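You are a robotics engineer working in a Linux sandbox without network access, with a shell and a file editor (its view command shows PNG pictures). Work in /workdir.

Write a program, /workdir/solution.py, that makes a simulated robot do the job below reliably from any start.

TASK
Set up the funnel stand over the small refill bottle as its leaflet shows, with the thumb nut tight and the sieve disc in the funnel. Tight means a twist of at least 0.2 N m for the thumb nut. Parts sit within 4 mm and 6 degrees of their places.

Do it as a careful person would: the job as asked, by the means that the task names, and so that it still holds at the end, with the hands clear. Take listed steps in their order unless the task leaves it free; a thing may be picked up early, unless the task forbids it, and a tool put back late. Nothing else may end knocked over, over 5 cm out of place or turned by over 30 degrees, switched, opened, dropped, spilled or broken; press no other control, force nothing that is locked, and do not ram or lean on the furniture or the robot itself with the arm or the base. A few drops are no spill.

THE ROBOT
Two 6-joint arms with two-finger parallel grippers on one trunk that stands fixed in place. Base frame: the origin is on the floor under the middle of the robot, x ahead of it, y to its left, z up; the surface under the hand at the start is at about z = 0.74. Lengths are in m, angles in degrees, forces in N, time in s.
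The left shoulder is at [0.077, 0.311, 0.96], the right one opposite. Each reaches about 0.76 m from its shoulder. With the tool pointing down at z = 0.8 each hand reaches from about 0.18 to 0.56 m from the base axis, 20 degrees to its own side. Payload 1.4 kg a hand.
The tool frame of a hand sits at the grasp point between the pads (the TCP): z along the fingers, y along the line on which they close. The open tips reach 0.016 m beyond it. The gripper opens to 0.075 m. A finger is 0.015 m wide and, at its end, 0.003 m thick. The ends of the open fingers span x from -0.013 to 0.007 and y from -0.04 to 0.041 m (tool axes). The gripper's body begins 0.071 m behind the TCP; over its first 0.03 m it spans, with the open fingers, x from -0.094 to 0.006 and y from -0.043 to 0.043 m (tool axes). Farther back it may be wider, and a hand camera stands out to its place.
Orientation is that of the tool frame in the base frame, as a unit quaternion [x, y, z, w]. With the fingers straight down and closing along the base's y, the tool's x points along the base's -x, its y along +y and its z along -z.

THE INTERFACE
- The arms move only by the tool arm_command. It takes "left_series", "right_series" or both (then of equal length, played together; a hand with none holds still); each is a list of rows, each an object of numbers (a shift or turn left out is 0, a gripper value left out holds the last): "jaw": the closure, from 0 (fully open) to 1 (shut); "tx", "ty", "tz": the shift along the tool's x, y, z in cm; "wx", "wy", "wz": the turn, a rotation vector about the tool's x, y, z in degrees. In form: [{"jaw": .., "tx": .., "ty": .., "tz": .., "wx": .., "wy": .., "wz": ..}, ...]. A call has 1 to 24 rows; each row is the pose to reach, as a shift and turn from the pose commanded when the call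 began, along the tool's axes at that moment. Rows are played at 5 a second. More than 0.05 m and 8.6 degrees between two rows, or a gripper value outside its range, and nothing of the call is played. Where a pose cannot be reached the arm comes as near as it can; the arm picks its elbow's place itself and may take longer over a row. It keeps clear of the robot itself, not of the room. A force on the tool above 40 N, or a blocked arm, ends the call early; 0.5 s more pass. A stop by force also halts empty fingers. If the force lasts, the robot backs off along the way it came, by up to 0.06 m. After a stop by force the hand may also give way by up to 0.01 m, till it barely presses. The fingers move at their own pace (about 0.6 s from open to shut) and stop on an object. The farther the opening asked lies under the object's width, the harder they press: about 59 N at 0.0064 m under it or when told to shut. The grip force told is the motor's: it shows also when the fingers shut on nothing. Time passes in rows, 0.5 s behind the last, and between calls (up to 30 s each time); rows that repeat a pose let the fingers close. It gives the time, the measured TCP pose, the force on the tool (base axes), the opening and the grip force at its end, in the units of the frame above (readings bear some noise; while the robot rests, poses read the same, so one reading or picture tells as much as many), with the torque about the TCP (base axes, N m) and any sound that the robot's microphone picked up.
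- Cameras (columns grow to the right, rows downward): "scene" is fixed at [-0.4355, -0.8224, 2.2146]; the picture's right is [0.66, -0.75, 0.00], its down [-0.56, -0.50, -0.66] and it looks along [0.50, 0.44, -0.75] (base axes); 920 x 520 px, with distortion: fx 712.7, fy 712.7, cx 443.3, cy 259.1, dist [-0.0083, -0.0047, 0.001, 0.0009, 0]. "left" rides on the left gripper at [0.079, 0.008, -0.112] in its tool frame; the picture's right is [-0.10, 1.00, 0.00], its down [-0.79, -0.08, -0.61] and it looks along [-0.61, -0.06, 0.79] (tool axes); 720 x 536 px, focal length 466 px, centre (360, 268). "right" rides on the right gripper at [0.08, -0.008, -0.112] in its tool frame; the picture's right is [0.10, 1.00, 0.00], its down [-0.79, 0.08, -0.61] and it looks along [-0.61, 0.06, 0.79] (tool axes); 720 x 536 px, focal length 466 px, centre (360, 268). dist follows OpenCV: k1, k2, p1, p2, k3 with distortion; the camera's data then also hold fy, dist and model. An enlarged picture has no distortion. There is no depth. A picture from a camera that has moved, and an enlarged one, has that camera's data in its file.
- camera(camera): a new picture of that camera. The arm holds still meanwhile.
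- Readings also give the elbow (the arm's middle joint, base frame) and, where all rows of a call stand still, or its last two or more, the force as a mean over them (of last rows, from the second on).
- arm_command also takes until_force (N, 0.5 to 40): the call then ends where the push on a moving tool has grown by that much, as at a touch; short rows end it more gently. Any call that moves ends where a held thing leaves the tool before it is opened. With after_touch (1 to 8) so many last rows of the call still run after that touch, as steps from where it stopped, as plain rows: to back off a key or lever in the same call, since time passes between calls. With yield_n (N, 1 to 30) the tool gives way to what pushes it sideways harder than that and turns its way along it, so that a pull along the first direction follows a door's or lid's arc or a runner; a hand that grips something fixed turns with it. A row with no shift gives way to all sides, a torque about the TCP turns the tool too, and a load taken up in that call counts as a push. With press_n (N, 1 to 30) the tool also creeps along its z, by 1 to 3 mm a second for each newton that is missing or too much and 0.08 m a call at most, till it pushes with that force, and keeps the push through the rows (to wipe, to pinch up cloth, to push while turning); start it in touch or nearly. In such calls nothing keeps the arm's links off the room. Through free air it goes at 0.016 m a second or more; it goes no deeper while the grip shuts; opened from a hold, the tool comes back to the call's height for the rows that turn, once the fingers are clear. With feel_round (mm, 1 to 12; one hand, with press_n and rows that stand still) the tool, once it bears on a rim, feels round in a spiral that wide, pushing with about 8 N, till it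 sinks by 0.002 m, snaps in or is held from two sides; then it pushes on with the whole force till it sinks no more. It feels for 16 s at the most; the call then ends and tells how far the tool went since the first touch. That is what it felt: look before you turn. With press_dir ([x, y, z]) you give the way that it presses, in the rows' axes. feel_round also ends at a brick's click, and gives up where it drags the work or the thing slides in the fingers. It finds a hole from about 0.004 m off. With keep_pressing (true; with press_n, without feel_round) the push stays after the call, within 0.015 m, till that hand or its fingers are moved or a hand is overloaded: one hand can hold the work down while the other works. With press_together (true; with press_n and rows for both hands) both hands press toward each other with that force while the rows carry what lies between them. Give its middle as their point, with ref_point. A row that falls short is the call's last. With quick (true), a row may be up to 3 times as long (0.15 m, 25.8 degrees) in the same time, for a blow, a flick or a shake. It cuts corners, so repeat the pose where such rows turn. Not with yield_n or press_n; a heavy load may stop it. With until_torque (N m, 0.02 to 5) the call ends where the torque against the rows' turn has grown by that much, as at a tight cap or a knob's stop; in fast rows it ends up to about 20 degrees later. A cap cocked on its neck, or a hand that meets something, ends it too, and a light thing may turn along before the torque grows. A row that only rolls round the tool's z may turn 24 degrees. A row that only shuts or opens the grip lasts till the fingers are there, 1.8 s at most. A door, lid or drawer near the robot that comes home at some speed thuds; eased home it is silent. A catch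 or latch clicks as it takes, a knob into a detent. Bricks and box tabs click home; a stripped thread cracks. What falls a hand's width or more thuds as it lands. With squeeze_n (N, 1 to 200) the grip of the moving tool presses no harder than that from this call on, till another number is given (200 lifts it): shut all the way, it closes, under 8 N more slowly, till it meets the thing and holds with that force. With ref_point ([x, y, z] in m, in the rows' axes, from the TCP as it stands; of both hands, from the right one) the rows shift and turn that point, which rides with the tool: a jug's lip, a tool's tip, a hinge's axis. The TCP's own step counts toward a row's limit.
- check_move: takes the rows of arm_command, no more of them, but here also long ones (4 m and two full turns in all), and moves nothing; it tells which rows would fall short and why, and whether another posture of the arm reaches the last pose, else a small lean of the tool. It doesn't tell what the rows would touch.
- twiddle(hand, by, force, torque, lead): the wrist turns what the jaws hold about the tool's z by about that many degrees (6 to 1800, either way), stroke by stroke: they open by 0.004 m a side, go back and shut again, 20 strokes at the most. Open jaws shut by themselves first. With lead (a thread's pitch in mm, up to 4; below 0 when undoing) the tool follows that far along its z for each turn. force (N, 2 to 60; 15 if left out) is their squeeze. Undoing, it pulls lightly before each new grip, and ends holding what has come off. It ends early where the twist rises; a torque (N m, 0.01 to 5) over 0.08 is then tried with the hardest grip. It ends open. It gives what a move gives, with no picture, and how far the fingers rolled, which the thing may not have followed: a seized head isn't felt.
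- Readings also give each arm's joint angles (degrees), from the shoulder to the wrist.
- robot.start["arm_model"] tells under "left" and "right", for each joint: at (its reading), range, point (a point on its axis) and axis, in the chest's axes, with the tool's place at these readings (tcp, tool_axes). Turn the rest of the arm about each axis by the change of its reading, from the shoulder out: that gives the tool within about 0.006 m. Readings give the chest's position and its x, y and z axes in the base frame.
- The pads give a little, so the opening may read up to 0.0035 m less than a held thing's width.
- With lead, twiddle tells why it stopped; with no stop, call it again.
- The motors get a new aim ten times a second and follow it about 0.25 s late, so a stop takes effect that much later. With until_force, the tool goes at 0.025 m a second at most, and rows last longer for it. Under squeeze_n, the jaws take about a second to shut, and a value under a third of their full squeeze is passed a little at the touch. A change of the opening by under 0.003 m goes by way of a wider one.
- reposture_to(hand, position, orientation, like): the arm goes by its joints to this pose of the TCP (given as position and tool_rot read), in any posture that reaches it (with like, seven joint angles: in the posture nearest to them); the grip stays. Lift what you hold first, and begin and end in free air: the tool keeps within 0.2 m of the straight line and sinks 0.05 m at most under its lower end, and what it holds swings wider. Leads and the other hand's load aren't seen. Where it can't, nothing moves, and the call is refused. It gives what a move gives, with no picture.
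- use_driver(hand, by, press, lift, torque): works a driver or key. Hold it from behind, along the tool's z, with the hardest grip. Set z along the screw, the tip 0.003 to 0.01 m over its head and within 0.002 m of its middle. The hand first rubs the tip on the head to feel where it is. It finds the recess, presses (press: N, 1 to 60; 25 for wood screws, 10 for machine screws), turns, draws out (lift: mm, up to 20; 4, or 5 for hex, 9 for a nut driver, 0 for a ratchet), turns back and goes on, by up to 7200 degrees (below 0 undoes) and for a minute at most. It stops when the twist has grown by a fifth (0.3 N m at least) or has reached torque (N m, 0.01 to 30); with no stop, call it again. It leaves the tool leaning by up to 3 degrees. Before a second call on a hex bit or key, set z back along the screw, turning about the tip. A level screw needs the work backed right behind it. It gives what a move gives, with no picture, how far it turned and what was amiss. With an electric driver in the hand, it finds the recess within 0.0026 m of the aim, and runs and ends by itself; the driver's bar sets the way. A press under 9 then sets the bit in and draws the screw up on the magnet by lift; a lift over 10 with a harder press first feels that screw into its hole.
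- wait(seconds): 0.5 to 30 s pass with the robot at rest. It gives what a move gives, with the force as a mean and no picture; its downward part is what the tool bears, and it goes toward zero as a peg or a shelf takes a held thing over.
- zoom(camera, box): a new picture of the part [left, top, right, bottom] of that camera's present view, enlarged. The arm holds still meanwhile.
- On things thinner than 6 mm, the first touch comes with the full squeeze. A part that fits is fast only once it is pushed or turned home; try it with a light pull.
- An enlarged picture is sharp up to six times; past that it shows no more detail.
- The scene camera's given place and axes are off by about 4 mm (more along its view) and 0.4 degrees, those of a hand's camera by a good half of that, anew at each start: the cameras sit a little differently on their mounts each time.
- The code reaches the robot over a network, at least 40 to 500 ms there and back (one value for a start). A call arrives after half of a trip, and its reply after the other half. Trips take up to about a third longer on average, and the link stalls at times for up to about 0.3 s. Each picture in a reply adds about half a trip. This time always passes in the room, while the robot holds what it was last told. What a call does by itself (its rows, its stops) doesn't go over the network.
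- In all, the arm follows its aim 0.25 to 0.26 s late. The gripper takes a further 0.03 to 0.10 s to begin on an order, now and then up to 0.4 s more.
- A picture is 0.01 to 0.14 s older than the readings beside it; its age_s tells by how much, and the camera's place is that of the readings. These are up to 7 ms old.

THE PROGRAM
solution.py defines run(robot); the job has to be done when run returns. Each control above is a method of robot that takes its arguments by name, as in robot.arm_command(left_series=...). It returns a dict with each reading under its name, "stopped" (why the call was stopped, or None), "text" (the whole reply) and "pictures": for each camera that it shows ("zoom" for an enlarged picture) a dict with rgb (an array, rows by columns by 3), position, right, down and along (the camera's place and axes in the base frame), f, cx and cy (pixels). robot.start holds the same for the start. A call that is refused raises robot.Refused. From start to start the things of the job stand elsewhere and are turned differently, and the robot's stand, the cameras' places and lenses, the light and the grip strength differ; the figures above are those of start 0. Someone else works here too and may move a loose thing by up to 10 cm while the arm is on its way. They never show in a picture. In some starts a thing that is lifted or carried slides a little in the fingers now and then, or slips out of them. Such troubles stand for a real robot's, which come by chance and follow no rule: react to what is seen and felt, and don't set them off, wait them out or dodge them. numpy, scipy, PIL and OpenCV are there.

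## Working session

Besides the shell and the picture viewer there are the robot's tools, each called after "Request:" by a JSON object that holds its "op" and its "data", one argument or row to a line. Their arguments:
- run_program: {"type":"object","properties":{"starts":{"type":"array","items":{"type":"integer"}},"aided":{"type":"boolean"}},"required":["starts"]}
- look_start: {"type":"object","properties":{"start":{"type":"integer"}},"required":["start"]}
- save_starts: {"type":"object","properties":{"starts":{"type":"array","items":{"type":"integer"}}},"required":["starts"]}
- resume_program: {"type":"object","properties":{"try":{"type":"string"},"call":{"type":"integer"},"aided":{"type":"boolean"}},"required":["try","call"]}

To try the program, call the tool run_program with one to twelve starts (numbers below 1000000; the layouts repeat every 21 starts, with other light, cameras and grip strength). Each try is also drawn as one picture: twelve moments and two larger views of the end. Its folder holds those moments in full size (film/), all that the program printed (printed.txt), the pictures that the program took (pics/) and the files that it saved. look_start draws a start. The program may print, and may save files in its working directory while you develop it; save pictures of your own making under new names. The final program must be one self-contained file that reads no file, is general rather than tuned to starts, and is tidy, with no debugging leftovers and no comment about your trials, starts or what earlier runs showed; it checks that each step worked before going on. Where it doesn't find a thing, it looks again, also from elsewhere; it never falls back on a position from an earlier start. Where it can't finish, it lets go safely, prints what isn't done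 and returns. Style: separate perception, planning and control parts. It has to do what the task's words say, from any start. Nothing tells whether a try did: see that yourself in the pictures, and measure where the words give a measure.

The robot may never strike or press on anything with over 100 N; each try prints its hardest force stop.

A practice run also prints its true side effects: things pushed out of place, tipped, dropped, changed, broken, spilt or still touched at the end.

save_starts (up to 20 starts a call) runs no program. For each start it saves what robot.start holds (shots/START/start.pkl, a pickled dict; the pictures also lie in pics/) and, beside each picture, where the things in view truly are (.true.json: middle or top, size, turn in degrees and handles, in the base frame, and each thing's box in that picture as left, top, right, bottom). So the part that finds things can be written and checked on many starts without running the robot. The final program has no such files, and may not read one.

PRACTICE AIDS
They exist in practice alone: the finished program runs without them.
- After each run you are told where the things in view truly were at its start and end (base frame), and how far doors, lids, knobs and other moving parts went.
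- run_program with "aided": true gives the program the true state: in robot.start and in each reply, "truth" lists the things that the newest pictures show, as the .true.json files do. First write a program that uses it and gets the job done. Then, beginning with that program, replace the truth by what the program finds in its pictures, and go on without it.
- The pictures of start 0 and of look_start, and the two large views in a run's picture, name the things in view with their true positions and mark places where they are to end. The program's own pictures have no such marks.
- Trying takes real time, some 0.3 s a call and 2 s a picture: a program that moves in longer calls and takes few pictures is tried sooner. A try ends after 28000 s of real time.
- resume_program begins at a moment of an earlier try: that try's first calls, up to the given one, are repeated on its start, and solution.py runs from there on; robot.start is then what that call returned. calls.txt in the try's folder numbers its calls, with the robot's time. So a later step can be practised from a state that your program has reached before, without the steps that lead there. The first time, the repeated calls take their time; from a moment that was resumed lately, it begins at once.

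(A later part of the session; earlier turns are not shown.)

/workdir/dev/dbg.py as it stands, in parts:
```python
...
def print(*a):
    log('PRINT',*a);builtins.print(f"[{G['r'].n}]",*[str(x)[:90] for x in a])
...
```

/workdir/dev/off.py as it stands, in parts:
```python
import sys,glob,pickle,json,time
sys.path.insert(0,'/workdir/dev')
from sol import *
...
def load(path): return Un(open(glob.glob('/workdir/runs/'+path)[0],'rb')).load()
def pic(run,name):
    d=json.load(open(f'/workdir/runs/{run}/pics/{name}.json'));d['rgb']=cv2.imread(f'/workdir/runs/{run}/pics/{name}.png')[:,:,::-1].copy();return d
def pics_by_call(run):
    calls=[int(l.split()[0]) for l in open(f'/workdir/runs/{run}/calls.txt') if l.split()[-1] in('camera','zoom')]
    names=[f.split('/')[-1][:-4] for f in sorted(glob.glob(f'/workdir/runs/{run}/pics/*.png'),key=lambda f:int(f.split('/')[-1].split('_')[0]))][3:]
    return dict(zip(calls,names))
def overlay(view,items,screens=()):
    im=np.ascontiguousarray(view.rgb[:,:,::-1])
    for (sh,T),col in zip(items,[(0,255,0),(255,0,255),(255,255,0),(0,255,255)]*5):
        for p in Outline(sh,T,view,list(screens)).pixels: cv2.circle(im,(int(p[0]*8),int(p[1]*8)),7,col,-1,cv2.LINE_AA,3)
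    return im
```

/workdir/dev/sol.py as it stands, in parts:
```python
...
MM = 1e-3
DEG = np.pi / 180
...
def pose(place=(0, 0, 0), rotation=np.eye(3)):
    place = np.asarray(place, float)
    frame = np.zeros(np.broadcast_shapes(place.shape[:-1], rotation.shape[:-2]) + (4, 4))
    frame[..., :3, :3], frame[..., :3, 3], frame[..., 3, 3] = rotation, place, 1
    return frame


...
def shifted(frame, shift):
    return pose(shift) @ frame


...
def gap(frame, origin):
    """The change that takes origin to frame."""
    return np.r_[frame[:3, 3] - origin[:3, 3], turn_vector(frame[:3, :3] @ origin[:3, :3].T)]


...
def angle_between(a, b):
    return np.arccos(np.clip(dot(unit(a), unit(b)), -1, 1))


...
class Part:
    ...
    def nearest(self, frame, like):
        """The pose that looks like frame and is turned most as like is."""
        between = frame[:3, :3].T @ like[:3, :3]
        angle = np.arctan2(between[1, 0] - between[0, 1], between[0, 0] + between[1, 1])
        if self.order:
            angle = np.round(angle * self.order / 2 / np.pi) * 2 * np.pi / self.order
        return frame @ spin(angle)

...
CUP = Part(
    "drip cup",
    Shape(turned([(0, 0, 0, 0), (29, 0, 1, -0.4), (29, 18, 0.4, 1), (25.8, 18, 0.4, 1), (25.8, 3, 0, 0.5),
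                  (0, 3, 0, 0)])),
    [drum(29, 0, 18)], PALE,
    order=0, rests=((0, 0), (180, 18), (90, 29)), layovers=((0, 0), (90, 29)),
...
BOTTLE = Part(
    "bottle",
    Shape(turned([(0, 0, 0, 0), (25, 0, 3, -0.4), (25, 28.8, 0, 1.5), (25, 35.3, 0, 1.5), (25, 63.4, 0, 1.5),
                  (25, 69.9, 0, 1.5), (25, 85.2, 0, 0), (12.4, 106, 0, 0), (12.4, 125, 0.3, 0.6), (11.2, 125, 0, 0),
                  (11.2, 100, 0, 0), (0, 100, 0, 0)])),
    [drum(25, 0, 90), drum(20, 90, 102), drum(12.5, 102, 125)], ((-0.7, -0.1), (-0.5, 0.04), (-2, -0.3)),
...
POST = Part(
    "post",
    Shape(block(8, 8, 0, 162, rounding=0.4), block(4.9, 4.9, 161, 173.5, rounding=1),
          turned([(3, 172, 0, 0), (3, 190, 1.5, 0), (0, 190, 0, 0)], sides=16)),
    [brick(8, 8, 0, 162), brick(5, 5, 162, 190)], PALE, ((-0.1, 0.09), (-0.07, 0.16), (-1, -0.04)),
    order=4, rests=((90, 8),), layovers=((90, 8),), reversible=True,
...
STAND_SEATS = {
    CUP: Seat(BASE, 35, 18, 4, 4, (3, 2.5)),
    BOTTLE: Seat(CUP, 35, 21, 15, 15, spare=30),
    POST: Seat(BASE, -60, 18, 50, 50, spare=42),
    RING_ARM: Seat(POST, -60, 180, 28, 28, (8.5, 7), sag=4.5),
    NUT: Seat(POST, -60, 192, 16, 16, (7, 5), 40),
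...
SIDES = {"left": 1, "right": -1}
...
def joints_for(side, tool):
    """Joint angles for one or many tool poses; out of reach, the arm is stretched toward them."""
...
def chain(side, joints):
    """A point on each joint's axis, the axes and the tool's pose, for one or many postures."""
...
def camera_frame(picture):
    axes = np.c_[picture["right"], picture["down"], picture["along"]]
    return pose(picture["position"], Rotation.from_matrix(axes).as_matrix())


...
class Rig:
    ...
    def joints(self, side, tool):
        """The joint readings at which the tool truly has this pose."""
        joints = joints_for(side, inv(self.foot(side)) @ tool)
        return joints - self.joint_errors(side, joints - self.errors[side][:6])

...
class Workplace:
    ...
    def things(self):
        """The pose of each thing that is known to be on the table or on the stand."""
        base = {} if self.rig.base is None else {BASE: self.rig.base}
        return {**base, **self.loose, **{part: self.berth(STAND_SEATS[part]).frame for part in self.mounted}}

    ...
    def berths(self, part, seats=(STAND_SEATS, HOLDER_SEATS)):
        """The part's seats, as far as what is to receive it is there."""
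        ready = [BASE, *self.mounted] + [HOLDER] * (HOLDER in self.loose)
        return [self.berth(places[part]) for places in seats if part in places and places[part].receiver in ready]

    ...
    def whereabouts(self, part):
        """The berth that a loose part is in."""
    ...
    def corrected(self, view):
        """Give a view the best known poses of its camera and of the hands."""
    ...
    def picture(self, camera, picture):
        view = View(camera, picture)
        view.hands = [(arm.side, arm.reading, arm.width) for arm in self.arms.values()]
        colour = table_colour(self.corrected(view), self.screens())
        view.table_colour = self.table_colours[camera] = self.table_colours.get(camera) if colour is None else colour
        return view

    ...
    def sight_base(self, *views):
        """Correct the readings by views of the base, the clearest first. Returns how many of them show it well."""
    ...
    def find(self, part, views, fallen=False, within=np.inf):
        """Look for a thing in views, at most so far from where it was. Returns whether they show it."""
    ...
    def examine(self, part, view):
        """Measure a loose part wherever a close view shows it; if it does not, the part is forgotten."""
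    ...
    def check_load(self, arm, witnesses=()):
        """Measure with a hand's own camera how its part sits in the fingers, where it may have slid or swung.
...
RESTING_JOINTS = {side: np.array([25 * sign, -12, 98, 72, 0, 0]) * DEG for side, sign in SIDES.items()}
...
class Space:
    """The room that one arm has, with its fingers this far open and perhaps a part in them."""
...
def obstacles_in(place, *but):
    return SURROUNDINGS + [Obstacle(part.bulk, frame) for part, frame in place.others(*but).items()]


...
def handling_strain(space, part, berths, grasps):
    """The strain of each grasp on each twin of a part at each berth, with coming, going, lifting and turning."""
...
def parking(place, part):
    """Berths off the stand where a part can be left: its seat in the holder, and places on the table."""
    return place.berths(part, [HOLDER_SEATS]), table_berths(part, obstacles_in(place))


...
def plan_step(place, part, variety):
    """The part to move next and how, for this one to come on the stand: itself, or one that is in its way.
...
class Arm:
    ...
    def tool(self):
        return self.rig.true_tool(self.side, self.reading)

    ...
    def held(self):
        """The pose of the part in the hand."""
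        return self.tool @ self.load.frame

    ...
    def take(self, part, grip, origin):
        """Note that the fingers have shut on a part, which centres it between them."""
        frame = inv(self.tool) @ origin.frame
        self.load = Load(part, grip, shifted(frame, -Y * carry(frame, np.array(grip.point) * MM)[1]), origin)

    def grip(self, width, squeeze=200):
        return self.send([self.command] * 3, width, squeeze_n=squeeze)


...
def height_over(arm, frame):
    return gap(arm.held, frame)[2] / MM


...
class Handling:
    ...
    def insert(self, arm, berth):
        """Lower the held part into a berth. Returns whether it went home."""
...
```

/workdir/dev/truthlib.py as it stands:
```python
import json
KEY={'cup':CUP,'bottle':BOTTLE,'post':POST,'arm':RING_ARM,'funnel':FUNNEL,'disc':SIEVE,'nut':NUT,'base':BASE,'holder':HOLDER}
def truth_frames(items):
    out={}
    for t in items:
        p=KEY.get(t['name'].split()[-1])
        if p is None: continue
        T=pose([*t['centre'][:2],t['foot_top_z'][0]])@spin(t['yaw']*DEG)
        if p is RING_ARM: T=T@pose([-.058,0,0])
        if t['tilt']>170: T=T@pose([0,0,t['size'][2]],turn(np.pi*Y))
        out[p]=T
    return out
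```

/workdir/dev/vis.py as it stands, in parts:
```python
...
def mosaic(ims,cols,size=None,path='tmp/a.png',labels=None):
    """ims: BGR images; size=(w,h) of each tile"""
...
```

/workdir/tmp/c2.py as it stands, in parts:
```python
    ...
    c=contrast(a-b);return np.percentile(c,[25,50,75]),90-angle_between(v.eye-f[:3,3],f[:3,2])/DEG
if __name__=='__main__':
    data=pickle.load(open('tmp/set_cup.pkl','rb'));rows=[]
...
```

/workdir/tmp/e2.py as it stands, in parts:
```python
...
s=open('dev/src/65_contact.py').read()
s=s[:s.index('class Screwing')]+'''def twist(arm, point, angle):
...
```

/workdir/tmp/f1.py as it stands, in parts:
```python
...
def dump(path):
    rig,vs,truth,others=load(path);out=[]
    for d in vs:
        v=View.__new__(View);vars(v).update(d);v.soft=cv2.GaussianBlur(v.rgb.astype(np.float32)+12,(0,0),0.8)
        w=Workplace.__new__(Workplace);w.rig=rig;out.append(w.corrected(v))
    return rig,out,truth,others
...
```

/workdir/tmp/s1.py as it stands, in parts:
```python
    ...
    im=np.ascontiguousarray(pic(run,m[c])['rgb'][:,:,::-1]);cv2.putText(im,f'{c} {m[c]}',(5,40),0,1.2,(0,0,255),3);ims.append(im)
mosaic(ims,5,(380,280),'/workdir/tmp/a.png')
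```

```bash
cd /workdir; cat > tmp/r1.py <<'E'
import sys;sys.path.insert(0,'/workdir/dev')
from off import *
class Fake:
    def __init__(s,n): s.start=pickle.load(open(f'/workdir/shots/{n}/start.pkl','rb'))
def setup(run,n,survey):
    h=Handling(Fake(n));m=pics_by_call(run);pl=h.place
    def view(c,width=0.0):
        cam=m[c].split('_')[1];p=pic(run,m[c])
        if cam in SIDES:
            a=h.arms[cam];a.reading=camera_frame(p)@inv(h.rig.mounts[cam]);a.width=width
        return pl.picture(cam,p)
    def rest():
        for a in h.arms.values(): a.reading=chain(a.side,RESTING_JOINTS[a.side])[2]
    cs=[c for c in m if c<=survey];vs=[]
    for c in cs: rest();vs.append(view(c))
    pl.sight_base(*vs[:9])
    for v in vs[9:]: pl.sight_base(v)
    vs=[pl.corrected(v) for v in vs]
    for p in pl.missing: pl.find(p,vs)
    rest();h.unexplored=[]
    return h,view,rest
if __name__=='__main__':
    h,view,rest=setup('042_start210',210,46);pl=h.place
    for p in(CUP,BOTTLE): del pl.loose[p];pl.mounted.append(p)
    print({p.name:(T[:3,3]*1e3).round().tolist() for p,T in pl.things.items()})
    _,t=plan_step(pl,POST,0);print(t.side,t.grip,t.cost,np.arcsin(-(t.start@t.hold)[2,0])/DEG)
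    for c in(118,120): pl.examine(POST,view(c,0.046))
    a=h.arms['left'];fr=POST.nearest(pl.loose[POST],t.start)
    a.reading=chain('left',h.rig.joints('left',fr@t.hold))[2];a.take(POST,t.grip,replace(pl.whereabouts(POST),frame=fr));del pl.loose[POST];ims=[]
    for c,w in((128,.0145),(130,.0145),(132,.009)):
        v=view(c,w);pl.view=lambda s:v;old=a.load.frame;pl.check_load(a)
        print(c,'tool',a.tool[:3,3]*1e3,joints_for('left',a.reading)/DEG,'held',a.held[:3,3]*1e3,angle_between(a.held[:3,2],Z)/DEG,gap(a.load.frame,old)*U,'over',height_over(a,fr));ims.append(overlay(v,[(POST.shape,a.held)]))
    mosaic(ims,3,(600,446),'/workdir/tmp/a.png');del pl.view
    class Pk(pickle.Pickler):
        def persistent_id(s,o):
            if isinstance(o,Part): return 'P'+o.name
            if isinstance(o,Fake): return 'R'
    Pk(open('/workdir/runs/042_start210/job132.pkl','wb')).dump((h,{}))
E
python3 tmp/r1.py
```

```text
{'base': [513.0, -101.0, 740.0], 'leaflet': [669.0, -22.0, 742.0], 'holder': [546.0, 143.0, 742.0], 'post': [568.0, 97.0, 756.0], 'funnel': [426.0, 211.0, 741.0], 'ring arm': [369.0, 48.0, 741.0], 'thumb nut': [364.0, 232.0, 740.0], 'sieve disc': [284.0, -237.0, 740.0], 'drip cup': [513.0, -136.0, 758.0], 'bottle': [513.0, -136.0, 761.0]}
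left Grip(point=(0, 0, 120), width=16, opening=46, depth=4, yaws=(0,), cost=0) 0.4679984226296053 45.3274527362245
128 tool [560.4  94.7 915.8] [-30.4  43.4  64.8  39.9  35.7 -41.2] held [557.8  94.9 768.8] 2.4567606140880573 [19.8 -1.2 14.5  0.2 -2.9 -0.2] over 12.72046561707163
130 tool [560.   94.3 926.9] [-30.4  43.3  62.4  42.6  35.5 -41.2] held [557.2  94.3 778.6] 2.1636667652600807 [ 0.6 -0.   1.1  0.   0.  -0.1] over 22.523935109572847
132 tool [561.2  93.3 952. ] [-30.3  43.5  56.3  48.2  35.4 -41.1] held [558.9  92.9 803.7] 2.2322623153956256 [0. 0. 0. 0. 0. 0.] over 47.68780926334093
```

View /workdir/tmp/a.png

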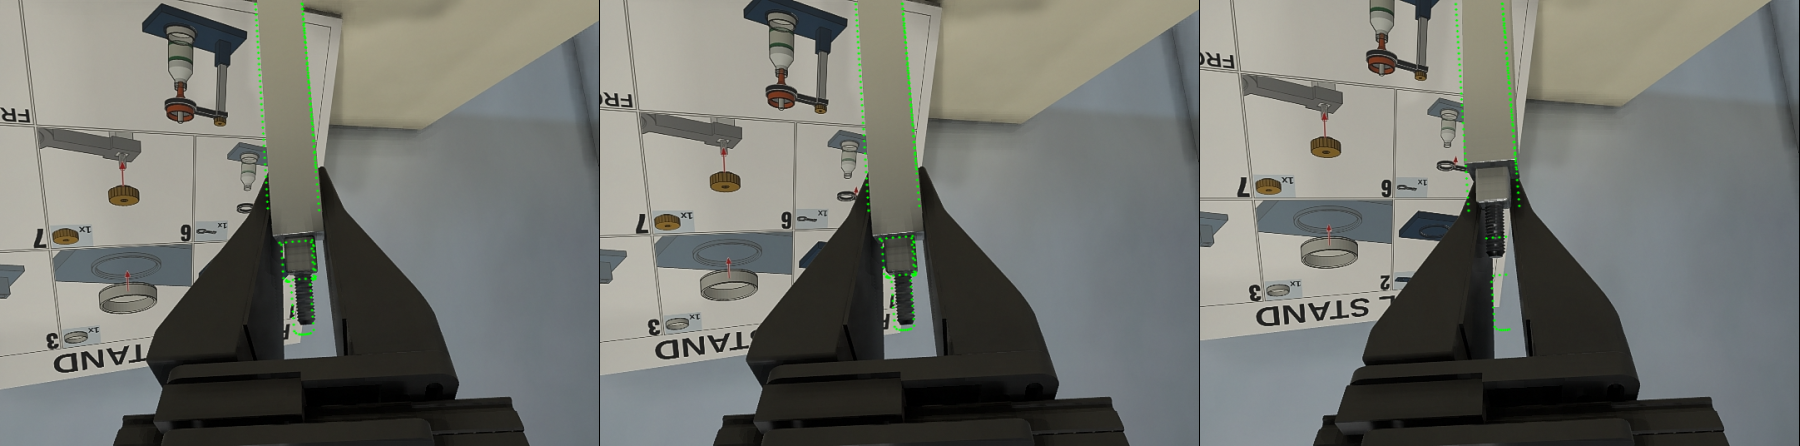

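```bash
cd /workdir; cat > tmp/r2.py <<'E'
import sys;sys.path.insert(0,'/workdir/dev')
from off import *
run='042_start210';h,_=load(run+'/job132.pkl');pl=h.place;a=h.arms['left'];m=pics_by_call(run);f0=a.load.frame.copy()
def feas():
    sp=Space(h.rig,'left',obstacles_in(pl),a.load.grip.opening*MM);hb,tb=parking(pl,POST)
    return [round(float(handling_strain(sp,POST,b,inv(a.load.frame)[None]@pose(-0.005*Z)).min()),1) for b in(pl.berths(POST,[STAND_SEATS]),hb,tb,[a.load.origin])]
print('as before',feas())
for d in(10,20,25,30):
    a.load.frame=inv(a.tool)@shifted(a.tool@f0,-d*MM*Z);print(d,feas())
ims=[];_fit=sol.fit
def fit2(*x,**k):
    f=_fit(*x,**k);print('   ',gap(f.frame,a.tool@f0)*U,'%.2f %.2f %.0f'%(f.score,f.share,f.evidence));return f
sol.fit=fit2
for w in(.007,.0085,.010):
    a.load.frame=f0;a.width=w;v=pl.picture('left',pic(run,m[132]));pl.view=lambda s:v;pl.check_load(a);print(w,gap(a.held,a.tool@f0)*U,feas());ims.append(overlay(v,[(POST.shape,a.held)]))
mosaic(ims,3,(600,446),'/workdir/tmp/a.png')
E
python3 tmp/r2.py
```

```text
as before [inf, 0.2, inf, 0.2]
10 [inf, 0.2, inf, 0.2]
20 [inf, 0.2, inf, 0.2]
25 [inf, 0.2, inf, 0.2]
30 [inf, 0.3, inf, 0.4]
    [ 0.4  2.  -5.2  1.9 -4.3 -1.1] 0.34 0.46 -12
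    [  2.6   2.8 -20.6   1.7  -3.2  -1.2] 0.42 0.47 -3
    [  0.6   1.2 -21.2   1.1  -2.3  -1.5] 0.41 0.48 -5
    [ -0.2   0.3 -25.7  -1.9   3.3   0.7] 0.33 0.36 -11
    [  2.6   2.8 -20.6   1.7  -3.2  -1.2] 0.42 0.47 -3
    [-26.7 -10.8 -21.9  -2.9   6.5  -1.5] 0.42 0.44 -3
    [ 27.5  13.4 -11.5   6.3 -13.6  -1.5] 0.57 0.55 14
    [-54.7 -22.8 -18.2  -7.4  16.6  -0.9] 0.44 0.43 -1
    [ 43.1  17.9  -2.8   8.3 -20.5  -0.9] 0.50 0.64 7
    [-78.4 -33.2   6.7 -14.1  31.6   0.2] 0.31 0.31 -12
    [ 73.1  36.4  17.4  12.8 -24.9  -1.4] 0.39 0.60 -7
0.007 [ 26.1  12.3 -11.    5.3 -12.1  -0.6] [inf, inf, inf, inf]
    [ 0.3  1.9 -6.9  1.9 -4.5 -0.9] 0.37 0.49 -9
    [  2.8   3.3 -20.6   1.9  -3.3  -1.4] 0.42 0.49 -3
    [  1.3   2.2 -21.3   1.4  -2.4  -1.5] 0.40 0.49 -6
    [  0.6   0.6 -23.2  -0.8   0.8  -0.3] 0.31 0.40 -12
    [ 0.3  1.9 -6.9  1.9 -4.5 -0.9] 0.37 0.49 -9
    [-22.3  -8.6  -2.1  -5.1  10.7  -0.1] 0.29 0.37 -13
    [ 23.8  12.    1.1   6.5 -14.2  -1.1] 0.47 0.56 2
    [-46.6 -19.6   4.7  -9.2  19.    0.2] 0.32 0.34 -11
    [ 44.4  18.4  -1.5   8.6 -21.3  -0.7] 0.49 0.64 5
    [-70.3 -29.9  21.8 -15.3  34.1   0.3] 0.31 0.32 -10
    [ 70.5  35.4  22.1  14.3 -27.9  -1.3] 0.41 0.76 -6
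0.0085 [0. 0. 0. 0. 0. 0.] [inf, 0.2, inf, 0.2]
    [ 1.2  2.1 -7.   1.6 -3.5 -0.9] 0.37 0.47 -9
    [  2.2   2.5 -20.7   1.6  -3.1  -1.6] 0.41 0.52 -5
    [  0.9   2.  -20.9   1.4  -2.6  -1.8] 0.41 0.51 -5
    [  0.5   0.3 -25.5  -2.    2.9   0. ] 0.32 0.42 -12
    [ 1.2  2.1 -7.   1.6 -3.5 -0.9] 0.37 0.47 -9
    [-22.3  -8.7  -2.1  -5.1  10.6  -0.1] 0.30 0.38 -12
    [ 25.1  12.3  -2.9   7.  -17.   -1. ] 0.48 0.58 4
    [-46.7 -19.8   4.8  -9.3  19.1   0.4] 0.30 0.35 -12
    [ 44.   18.2  -2.    8.5 -21.   -0.8] 0.49 0.64 6
    [-71.9 -30.6  18.2 -15.1  33.6   0.4] 0.33 0.34 -10
    [ 72.9  36.5  19.2  14.3 -28.1  -1.2] 0.40 0.82 -8
0.01 [0. 0. 0. 0. 0. 0.] [inf, 0.2, inf, 0.2]
```

```bash
cd /workdir; python3 - <<'E'
import sys;sys.path.insert(0,'dev')
from off import *
run='042_start208';m=pics_by_call(run);print(' '.join(f'{c}{n.split("_")[1][0]}' for c,n in m.items()))
E
grep -n "TAKE\|PRINT" runs/039_start145/log.txt | cut -c1-150
```

```text
4s 6l 9l 14r 16r 18r 21r 23r 25r 27r 30r 33r 37r 41l 44l 47l 50l 55r 57r 63r 67z 68z 69r 79r 80z 81z 86r 88r 94r 98z 99z 100r 113r 114z 115z 119l 121l 126l 130z 131z 132l 147l 148z 149z 154r 156r 166r 168z 169r 183r 185r 187r 193r 195z 196r 209r 211r 213r 223r 227z 228r 238r 244l 246l 256l 261z 262z 263l 280l 281z 282z 287l 289l 297l 302z 303z 304l 314l 323l 329l 335l 342l 348l 354l 360l 366l 372l 379l 385l 392l 398l 405l 414l 420l 426l 432l 441l 448l 457l 463l 469l 475l 481l 487l 493l 505l 516l 522l 524z 525z 530r 533r 535r 554l 556l 560l 570l 575l 577z 578z 582r 585r 587r 592r 597z 598z 599r 613r 614z 615z 620r 622r 627r 632z 633z 634r 645r 646z 647z 651r 654l 656s
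21:[52 192s] TAKE drip cup right 0 lean 23 cost 0.0 -> base
39:[80 241s] TAKE bottle right 0 lean 23 cost 0.0 -> drip cup
60:[113 306s] TAKE post left 0 lean 45 cost 0.5 -> base
85:[149 369s] TAKE ring arm right 0 lean 15 cost 1.5 -> (array([ 0.4, -0.2,  0.7]), 0)
96:[181 438s] TAKE ring arm right 0 lean 37 cost 0.3 -> post
117:[212 491s] TAKE thumb nut left 0 lean 30 cost 0.1 -> post
171:[410 888s] TAKE thumb nut left 0 lean 30 cost 0.1 -> post
191:[452 960s] TAKE funnel left 0 lean 45 cost 0.5 -> ring arm
211:[489 1020s] TAKE sieve disc right 0 lean 23 cost 0.0 -> funnel
232:[533 1111s] PRINT The funnel stand is set up.
```

View /workdir/runs/042_start208/film.png

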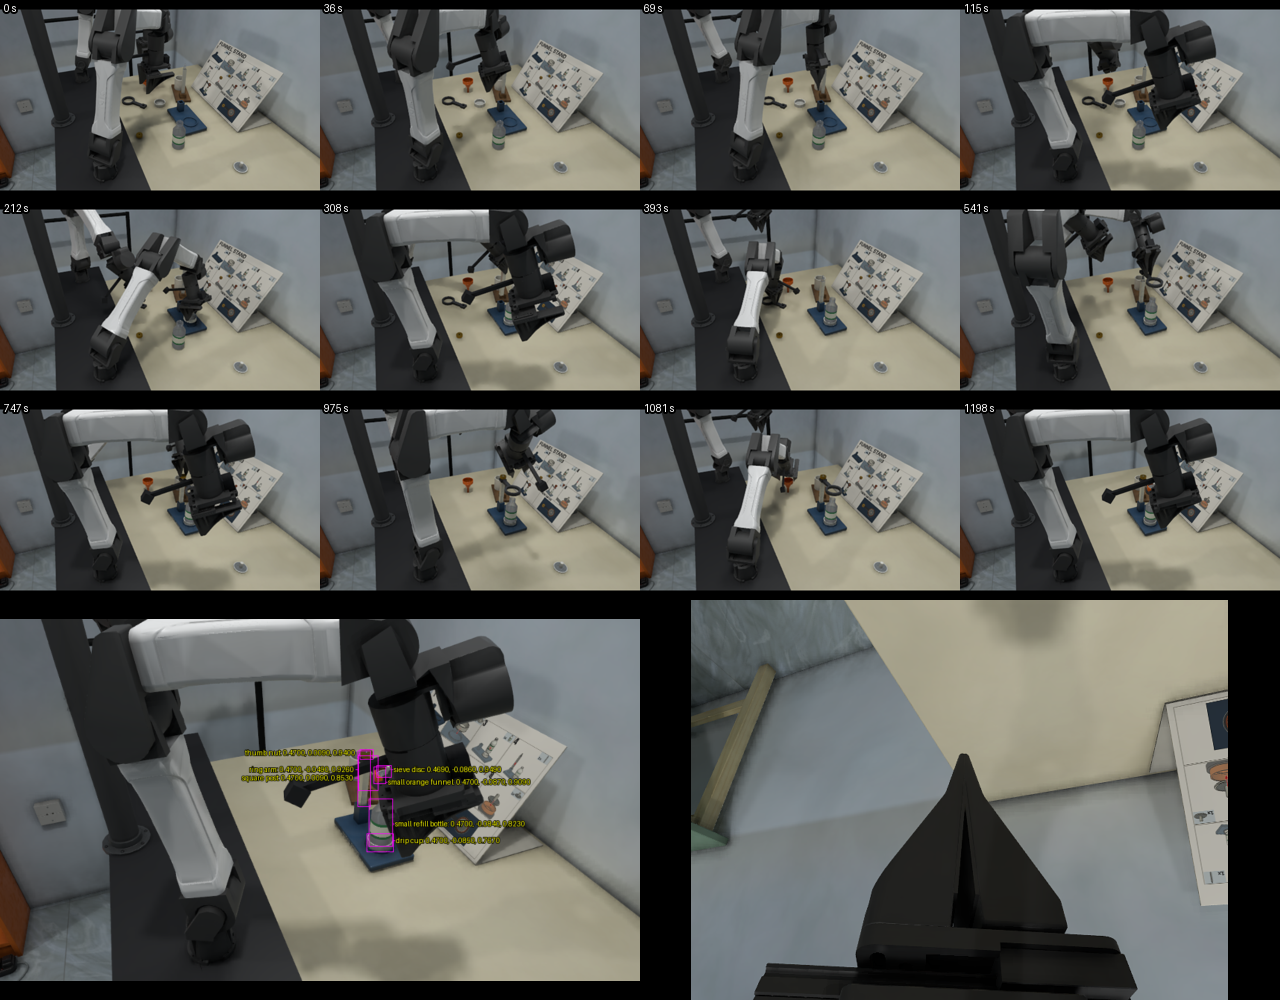

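```bash
cd /workdir; ls; ls dev dev/src; wc -l dev/src/*; cat dev/build.sh; diff -r dev/src tmp/src_042 && echo same
```

```text
__pycache__
dev
layouts.json
pics
runs
shots
solution.py
start0
tmp
dev:
aid.py
build.sh
conf.py
data.py
dbg.py
ed.py
eng.py
exp006.py
exp007.py
exp012.py
exp014.py
exp015.py
exp016.py
exp017.py
exp018.py
exp019.py
exp020.py
exp021.py
exp022.py
exp023.py
exp024.py
exp025.py
exp026.py
faults.py
lg.sh
lib0.py
off.py
old_cell.py
shapes0.py
show.py
sol.py
src
truthlib.py
vis.py

dev/src:
10_geometry.py
20_parts.py
30_vision.py
32_finding.py
35_rig.py
40_workplace.py
50_planning.py
52_looks.py
55_transfers.py
60_control.py
65_contact.py
70_handling.py
80_job.py
   251 dev/src/10_geometry.py
   305 dev/src/20_parts.py
   206 dev/src/30_vision.py
   167 dev/src/32_finding.py
   122 dev/src/35_rig.py
   232 dev/src/40_workplace.py
   143 dev/src/50_planning.py
    86 dev/src/52_looks.py
   177 dev/src/55_transfers.py
   128 dev/src/60_control.py
   123 dev/src/65_contact.py
   335 dev/src/70_handling.py
    86 dev/src/80_job.py
  2361 total
#!/bin/bash
# usage: dev/build.sh [extra files...]  -> solution.py and dev/sol.py
cd /workdir; cat dev/src/*.py > dev/sol.py; cat dev/sol.py "$@" > solution.py; python3 -m py_compile solution.py
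same
```

```bash
cd /workdir; cat dev/src/80_job*; cat dev/src/55_*
```

```text
# ======================================================================================
# The job
# ======================================================================================

MOST_MOVES, MOST_SETBACKS, MOST_ALIGNMENTS = 70, 14, 3


class Job:
    def __init__(self, robot):
        self.handling = Handling(robot)
        self.place, self.arms = self.handling.place, self.handling.arms.values()
        self.last_place, self.sought = None, set()
        self.setbacks, self.alignments, self.straight, self.checked = 0, 0, False, False

    @property
    def undone(self):
        return [part for part in STAND_SEATS if part not in self.place.mounted]

    def park_loads(self):
        for arm in self.arms:
            if arm.load:
                self.handling.put(arm, [*sum(parking(self.place, arm.load.part), []), arm.load.origin])

    def release_loads(self):
        for arm in self.arms:
            if arm.load:
                self.handling.set_down(arm)

    def mount(self, part):
        """Move a part onto the stand, or a step of the way; or else move aside what hinders that."""
        part, transfer = plan_step(self.place, part, 0.4 * np.clip(self.setbacks - 1, 0, 8))
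        self.last_place = self.place.loose[part][:3, 3]
        if transfer is None:
            del self.place.loose[part]
            raise Setback(f"there is no way to take the {part.name}")
        self.handling.move(part, transfer)

    def move(self):
        """Do the next thing that brings the job on."""
        missing = set(self.place.missing)
        self.sought &= missing
        if self.handling.unexplored:
            self.handling.survey()
        elif not self.undone:
            for part in self.handling.check_stand():
                print(f"The {part.name} does not show in its place.")
            self.checked = not self.undone
        elif missing - self.sought or self.undone[0] in missing:
            self.sought = missing
            self.handling.search(self.last_place)
        elif any(arm.load for arm in self.arms):
            self.park_loads()
        elif self.undone[0] is FUNNEL and not self.straight and self.alignments < MOST_ALIGNMENTS:
            self.alignments += 1
            self.straight = self.handling.align_ring()
        else:
            self.mount(self.undone[0])

    def attempt(self, step):
        try:
            step()
        except Exception as trouble:
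            print(f"Setback: {trouble}.")
            self.setbacks += 1

    def do(self):
        for _ in range(MOST_MOVES):
            left = len(self.undone)
            if self.checked or self.setbacks == MOST_SETBACKS:
                break
            self.attempt(self.move)
            if len(self.undone) < left:
                self.setbacks = 0
        for step in (self.park_loads, self.park_loads, self.release_loads, self.handling.rest):
            self.attempt(step)


def run(robot):
    job = Job(robot)
    job.do()
    if job.undone:
        print("Not in place: " + ", ".join(part.name for part in job.undone) + ".")
    else:
        print("The funnel stand is set up.")


# ======================================================================================
# Planning: how to take a part so that it can also be put where it belongs
# ======================================================================================

BACK_OFF = pose([0, 0, -0.06])
LEANS = np.arange(-180, 180, 7.5) * DEG
LAYOVER_COST = 1.2


@dataclass
class Transfer:
    side: str
    grip: Grip
    hold: np.ndarray        # the tool's pose in the part's frame
    start: np.ndarray       # the part's pose, turned as it is to be taken
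    berth: Berth            # where it is to be left
    cost: float


def holds(part, grip):
    """Tool poses in a part's frame that put the pads, and nothing else, on a grip; and their costs."""
    rotations = np.concatenate([tool_turn(yaw * DEG, LEANS) for yaw in grip.yaws])
    tools = pose((np.array(grip.point) - grip.depth * rotations[..., 2]) * MM, rotations)
    balls = hand_balls(grip.opening * MM)
    room = ((Obstacle(part.bulk).distance(carry(tools, balls[:, :3])) - balls[:, 3]) / balls[:, 4]).min(-1)
    return tools[room > 0], grip.cost + 3 * np.maximum(1 - room[room > 0], 0) ** 2


def handling_strain(space, part, berths, grasps):
    """The strain of each grasp on each twin of a part at each berth, with coming, going, lifting and turning."""
    frames = np.array([berth.frame for berth in berths])[:, None] @ part.twins()
    tools = frames @ grasps[:, None, None]
    lean, slant = np.arcsin(tools[..., 2, 0].clip(-1, 1)), tools[..., 2, 1]
    strain = np.where((tools[..., 2, 2] < 0.3) & (abs(slant) < 0.6), 0, np.inf)
    hovers = np.multiply.outer([[berth.hover] for berth in berths], Z)
    variants = [(1, tools), (0.6, tools @ BACK_OFF), (0.6, shifted(tools, hovers))]
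    strokes = np.array([[berth.seat.stroke * DEG] for berth in berths])
    if strokes.any():
        variants += [(1, frames @ spin(sign * strokes) @ grasps[:, None, None]) for sign in (1, -1)]
    for weight, variant in variants:
        able = np.isfinite(strain)
        if able.any():
            strain[able] = np.maximum(strain[able], weight * space.strain(variant[able]))
    return strain + 0.15 * (lean / (20 * DEG) + 1) ** 2 + 8 * slant ** 2


def table_berths(part, obstacles):
    """Ways to leave a part on the table, at free spots within easy reach: in the middle, left and right."""
    spots = table_grid(0.02).reshape(-1, 3)
    spots = spots[(spots[:, 0] > 0.26) & (spots[:, 0] < 0.54) & (spots[:, 1] > -0.5) & (spots[:, 1] < 0.33)]
    room = np.min([obstacle.distance(spots + height * Z) for obstacle in obstacles[1:] for height in (0.01, 0.07)], 0)
    merit = np.minimum(room - part.shape.radius, 0.08) - 0.15 * abs(spots[:, 0] - 0.38)
    free, berths = room > part.shape.radius + 0.01, []
    for y in (0, 0.2, -0.25) * 3:
        if free.any():
            spot = spots[free][(merit - 0.3 * abs(spots[:, 1] - y))[free].argmax()]
            berths += [Berth(shifted(frame, spot * [1, 1, 0]))
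                       for rest in part.layovers for frame in part.lying(rest, 30 * DEG)]
            free &= norm(spots - spot, axis=1) > 0.1
    return berths


def plan_transfer(rig, part, start, goals, layovers, obstacles, variety):
    """The first leg of the easiest way from a berth to one of the goals, with up to two layovers; or None.

    Variety is a random cost on the holds, so that one that has failed is not chosen again and again.
    """
    berths, options, tables = [start, *goals, *layovers], [], []
    for side, grip in itertools.product(SIDES, part.grips):
        grasps, costs = holds(part, grip)
        space = Space(rig, side, obstacles, grip.opening * MM, shut=grip.width * MM)
        strain = handling_strain(space, part, berths, grasps)
        costs += np.random.default_rng(int(100 * variety)).uniform(0, variety, len(costs))
        tables.append(strain + costs[:, None, None] / 2)
        options += [(side, grip, grasp) for grasp in grasps]
    strain = np.concatenate(tables)
    least = strain.min(-1)
    onward = np.r_[np.inf, np.zeros(len(goals)), np.full(len(layovers), np.inf)]
    for _ in range(2):
        further = (least + (least + onward).min(1, keepdims=True)).min(0) + LAYOVER_COST
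        onward[1:] = np.minimum(onward, further)[1:]
    totals = least[:, :1] + least + onward
    option, target = np.unravel_index(totals.argmin(), totals.shape)
    if np.isinf(totals[option, target]):
        return None
    side, grip, grasp = options[option]
    starts, ends = (berth.frame @ part.twins() for berth in (start, berths[target]))
    sweep = effort(joints_for(side, starts @ grasp)[:, None], joints_for(side, ends @ grasp))
    twin = (strain[option, 0, :, None] + strain[option, target] + 0.5 * sweep).min(1).argmin()
    return Transfer(side, grip, grasp, starts[twin], berths[target], totals[option, target])


def plan_putting(space, tool, load, berths):
    """Of these berths the easiest for a part as it is held, turned as it is to be left; None if none will do."""
    if not berths:
        return None
    strain = handling_strain(space, load.part, berths, inv(load.frame)[None] @ pose(-0.005 * Z))[0]
    frames = np.array([berth.frame for berth in berths])[:, None] @ load.part.twins()
    strain += 0.5 * effort(joints_for(space.side, frames @ inv(load.frame)), joints_for(space.side, tool))
    berth, twin = np.unravel_index(strain.argmin(), strain.shape)
    return Berth(frames[berth, twin], berths[berth].seat) if np.isfinite(strain.min()) else None


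def plan_retreat(space, tool):
    """Where to draw an open hand back to: straight behind it, unless the joints or the room call for another way."""
    ways = np.array([(60, 0), (50, 10), (40, 25), (25, 40), (40, 0), (0, 50), (25, 0)]) * MM
    ends = np.array([shifted(tool @ pose(-back * Z), up * Z) for back, up in ways])
    return ends[(np.minimum(space.strain(ends), 9) + 0.5 * np.arange(len(ends))).argmin()]


def lies_over(upper, upper_frame, part, frame):
    """Whether a thing is in the way of lifting a part."""
    points = carry(frame, part_balls(part)[:, :3]) + np.multiply.outer(np.arange(0.012, 0.07, 0.01), Z)[:, None]
    return Obstacle(upper.bulk, upper_frame).distance(points).min() < 0.008


def easiest_corner(space, mouth, load):
    """The corner of a square hole over which the held post can best be leant."""
    corners = np.array([[1, 1, 0], [1, -1, 0], [-1, 1, 0], [-1, -1, 0]]) @ mouth[:3, :3].T
    frames = np.array([[tilted_in(mouth, corner, 10, 3, height) for height in (16, -2)] for corner in corners])
    costs = space.strain(frames @ inv(load.frame)).max(1) - 0.1 * corners @ outward(space.side, mouth)
    return corners[costs.argmin()]


def stroke_ends(space, frame, load):
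    """How far the held nut can be turned back and on from a pose without strain."""
    ends, limit = [], space.strain(frame @ inv(load.frame)) + 0.15
    for sign in (1, -1):
        angles = sign * np.arange(25, 61, 5) * DEG
        easy = np.cumprod(space.strain(frame @ spin(angles) @ inv(load.frame)) < limit)
        ends.append(angles[max(0, easy.sum() - 1)])
    return ends


def tilted_in(mouth, corner, tilt, inset, height):
    """The post's pose when it leans over a corner of its foot, with that corner inset and raised by so many mm."""
    swing = unit(np.cross(Z, corner)) * tilt * DEG
    return shifted(pivoted(mouth, mouth[:3, 3] + 0.008 * corner, swing), (height * Z - inset * corner) * MM)


def parking(place, part):
    """Berths off the stand where a part can be left: its seat in the holder, and places on the table."""
    return place.berths(part, [HOLDER_SEATS]), table_berths(part, obstacles_in(place))


def plan_move(place, part, goals, variety, *ignored):
    """The first transfer on a loose part's way to one of the goals; None if there is no way."""
    start, obstacles = place.whereabouts(part), obstacles_in(place, part, *ignored)
    transfer = plan_transfer(place.rig, part, start, goals, [], obstacles, variety)
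    if transfer is None or transfer.cost > 2 + variety / 4:
        transfer = plan_transfer(place.rig, part, start, goals, sum(parking(place, part), []), obstacles, variety)
    return transfer


def plan_step(place, part, variety):
    """The part to move next and how, for this one to come on the stand: itself, or one that is in its way.

    The transfer is None if there is no way.
    """
    frame, goals = place.loose[part], place.berths(part, [STAND_SEATS])
    others = [thing for thing in place.loose if thing.grips and thing is not part]
    blockers = [thing for thing in others if lies_over(thing, place.loose[thing], part, frame)]
    transfer = None if blockers else plan_move(place, part, goals, variety)
    if not blockers and (transfer is None or transfer.cost > 3.3 + variety):
        for thing in others:
            if min(norm(place.loose[thing][:2, 3] - end[:2, 3]) for end in (frame, goals[0].frame)) < 0.17:
                eased = plan_move(place, part, goals, variety, thing)
                if eased and (transfer is None or eased.cost < transfer.cost - 1):
                    blockers.append(thing)
    for thing in blockers:
        for berths in filter(None, parking(place, thing)):
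            aside = plan_move(place, thing, berths, variety)
            if aside:
                return thing, aside
    return part, transfer
```

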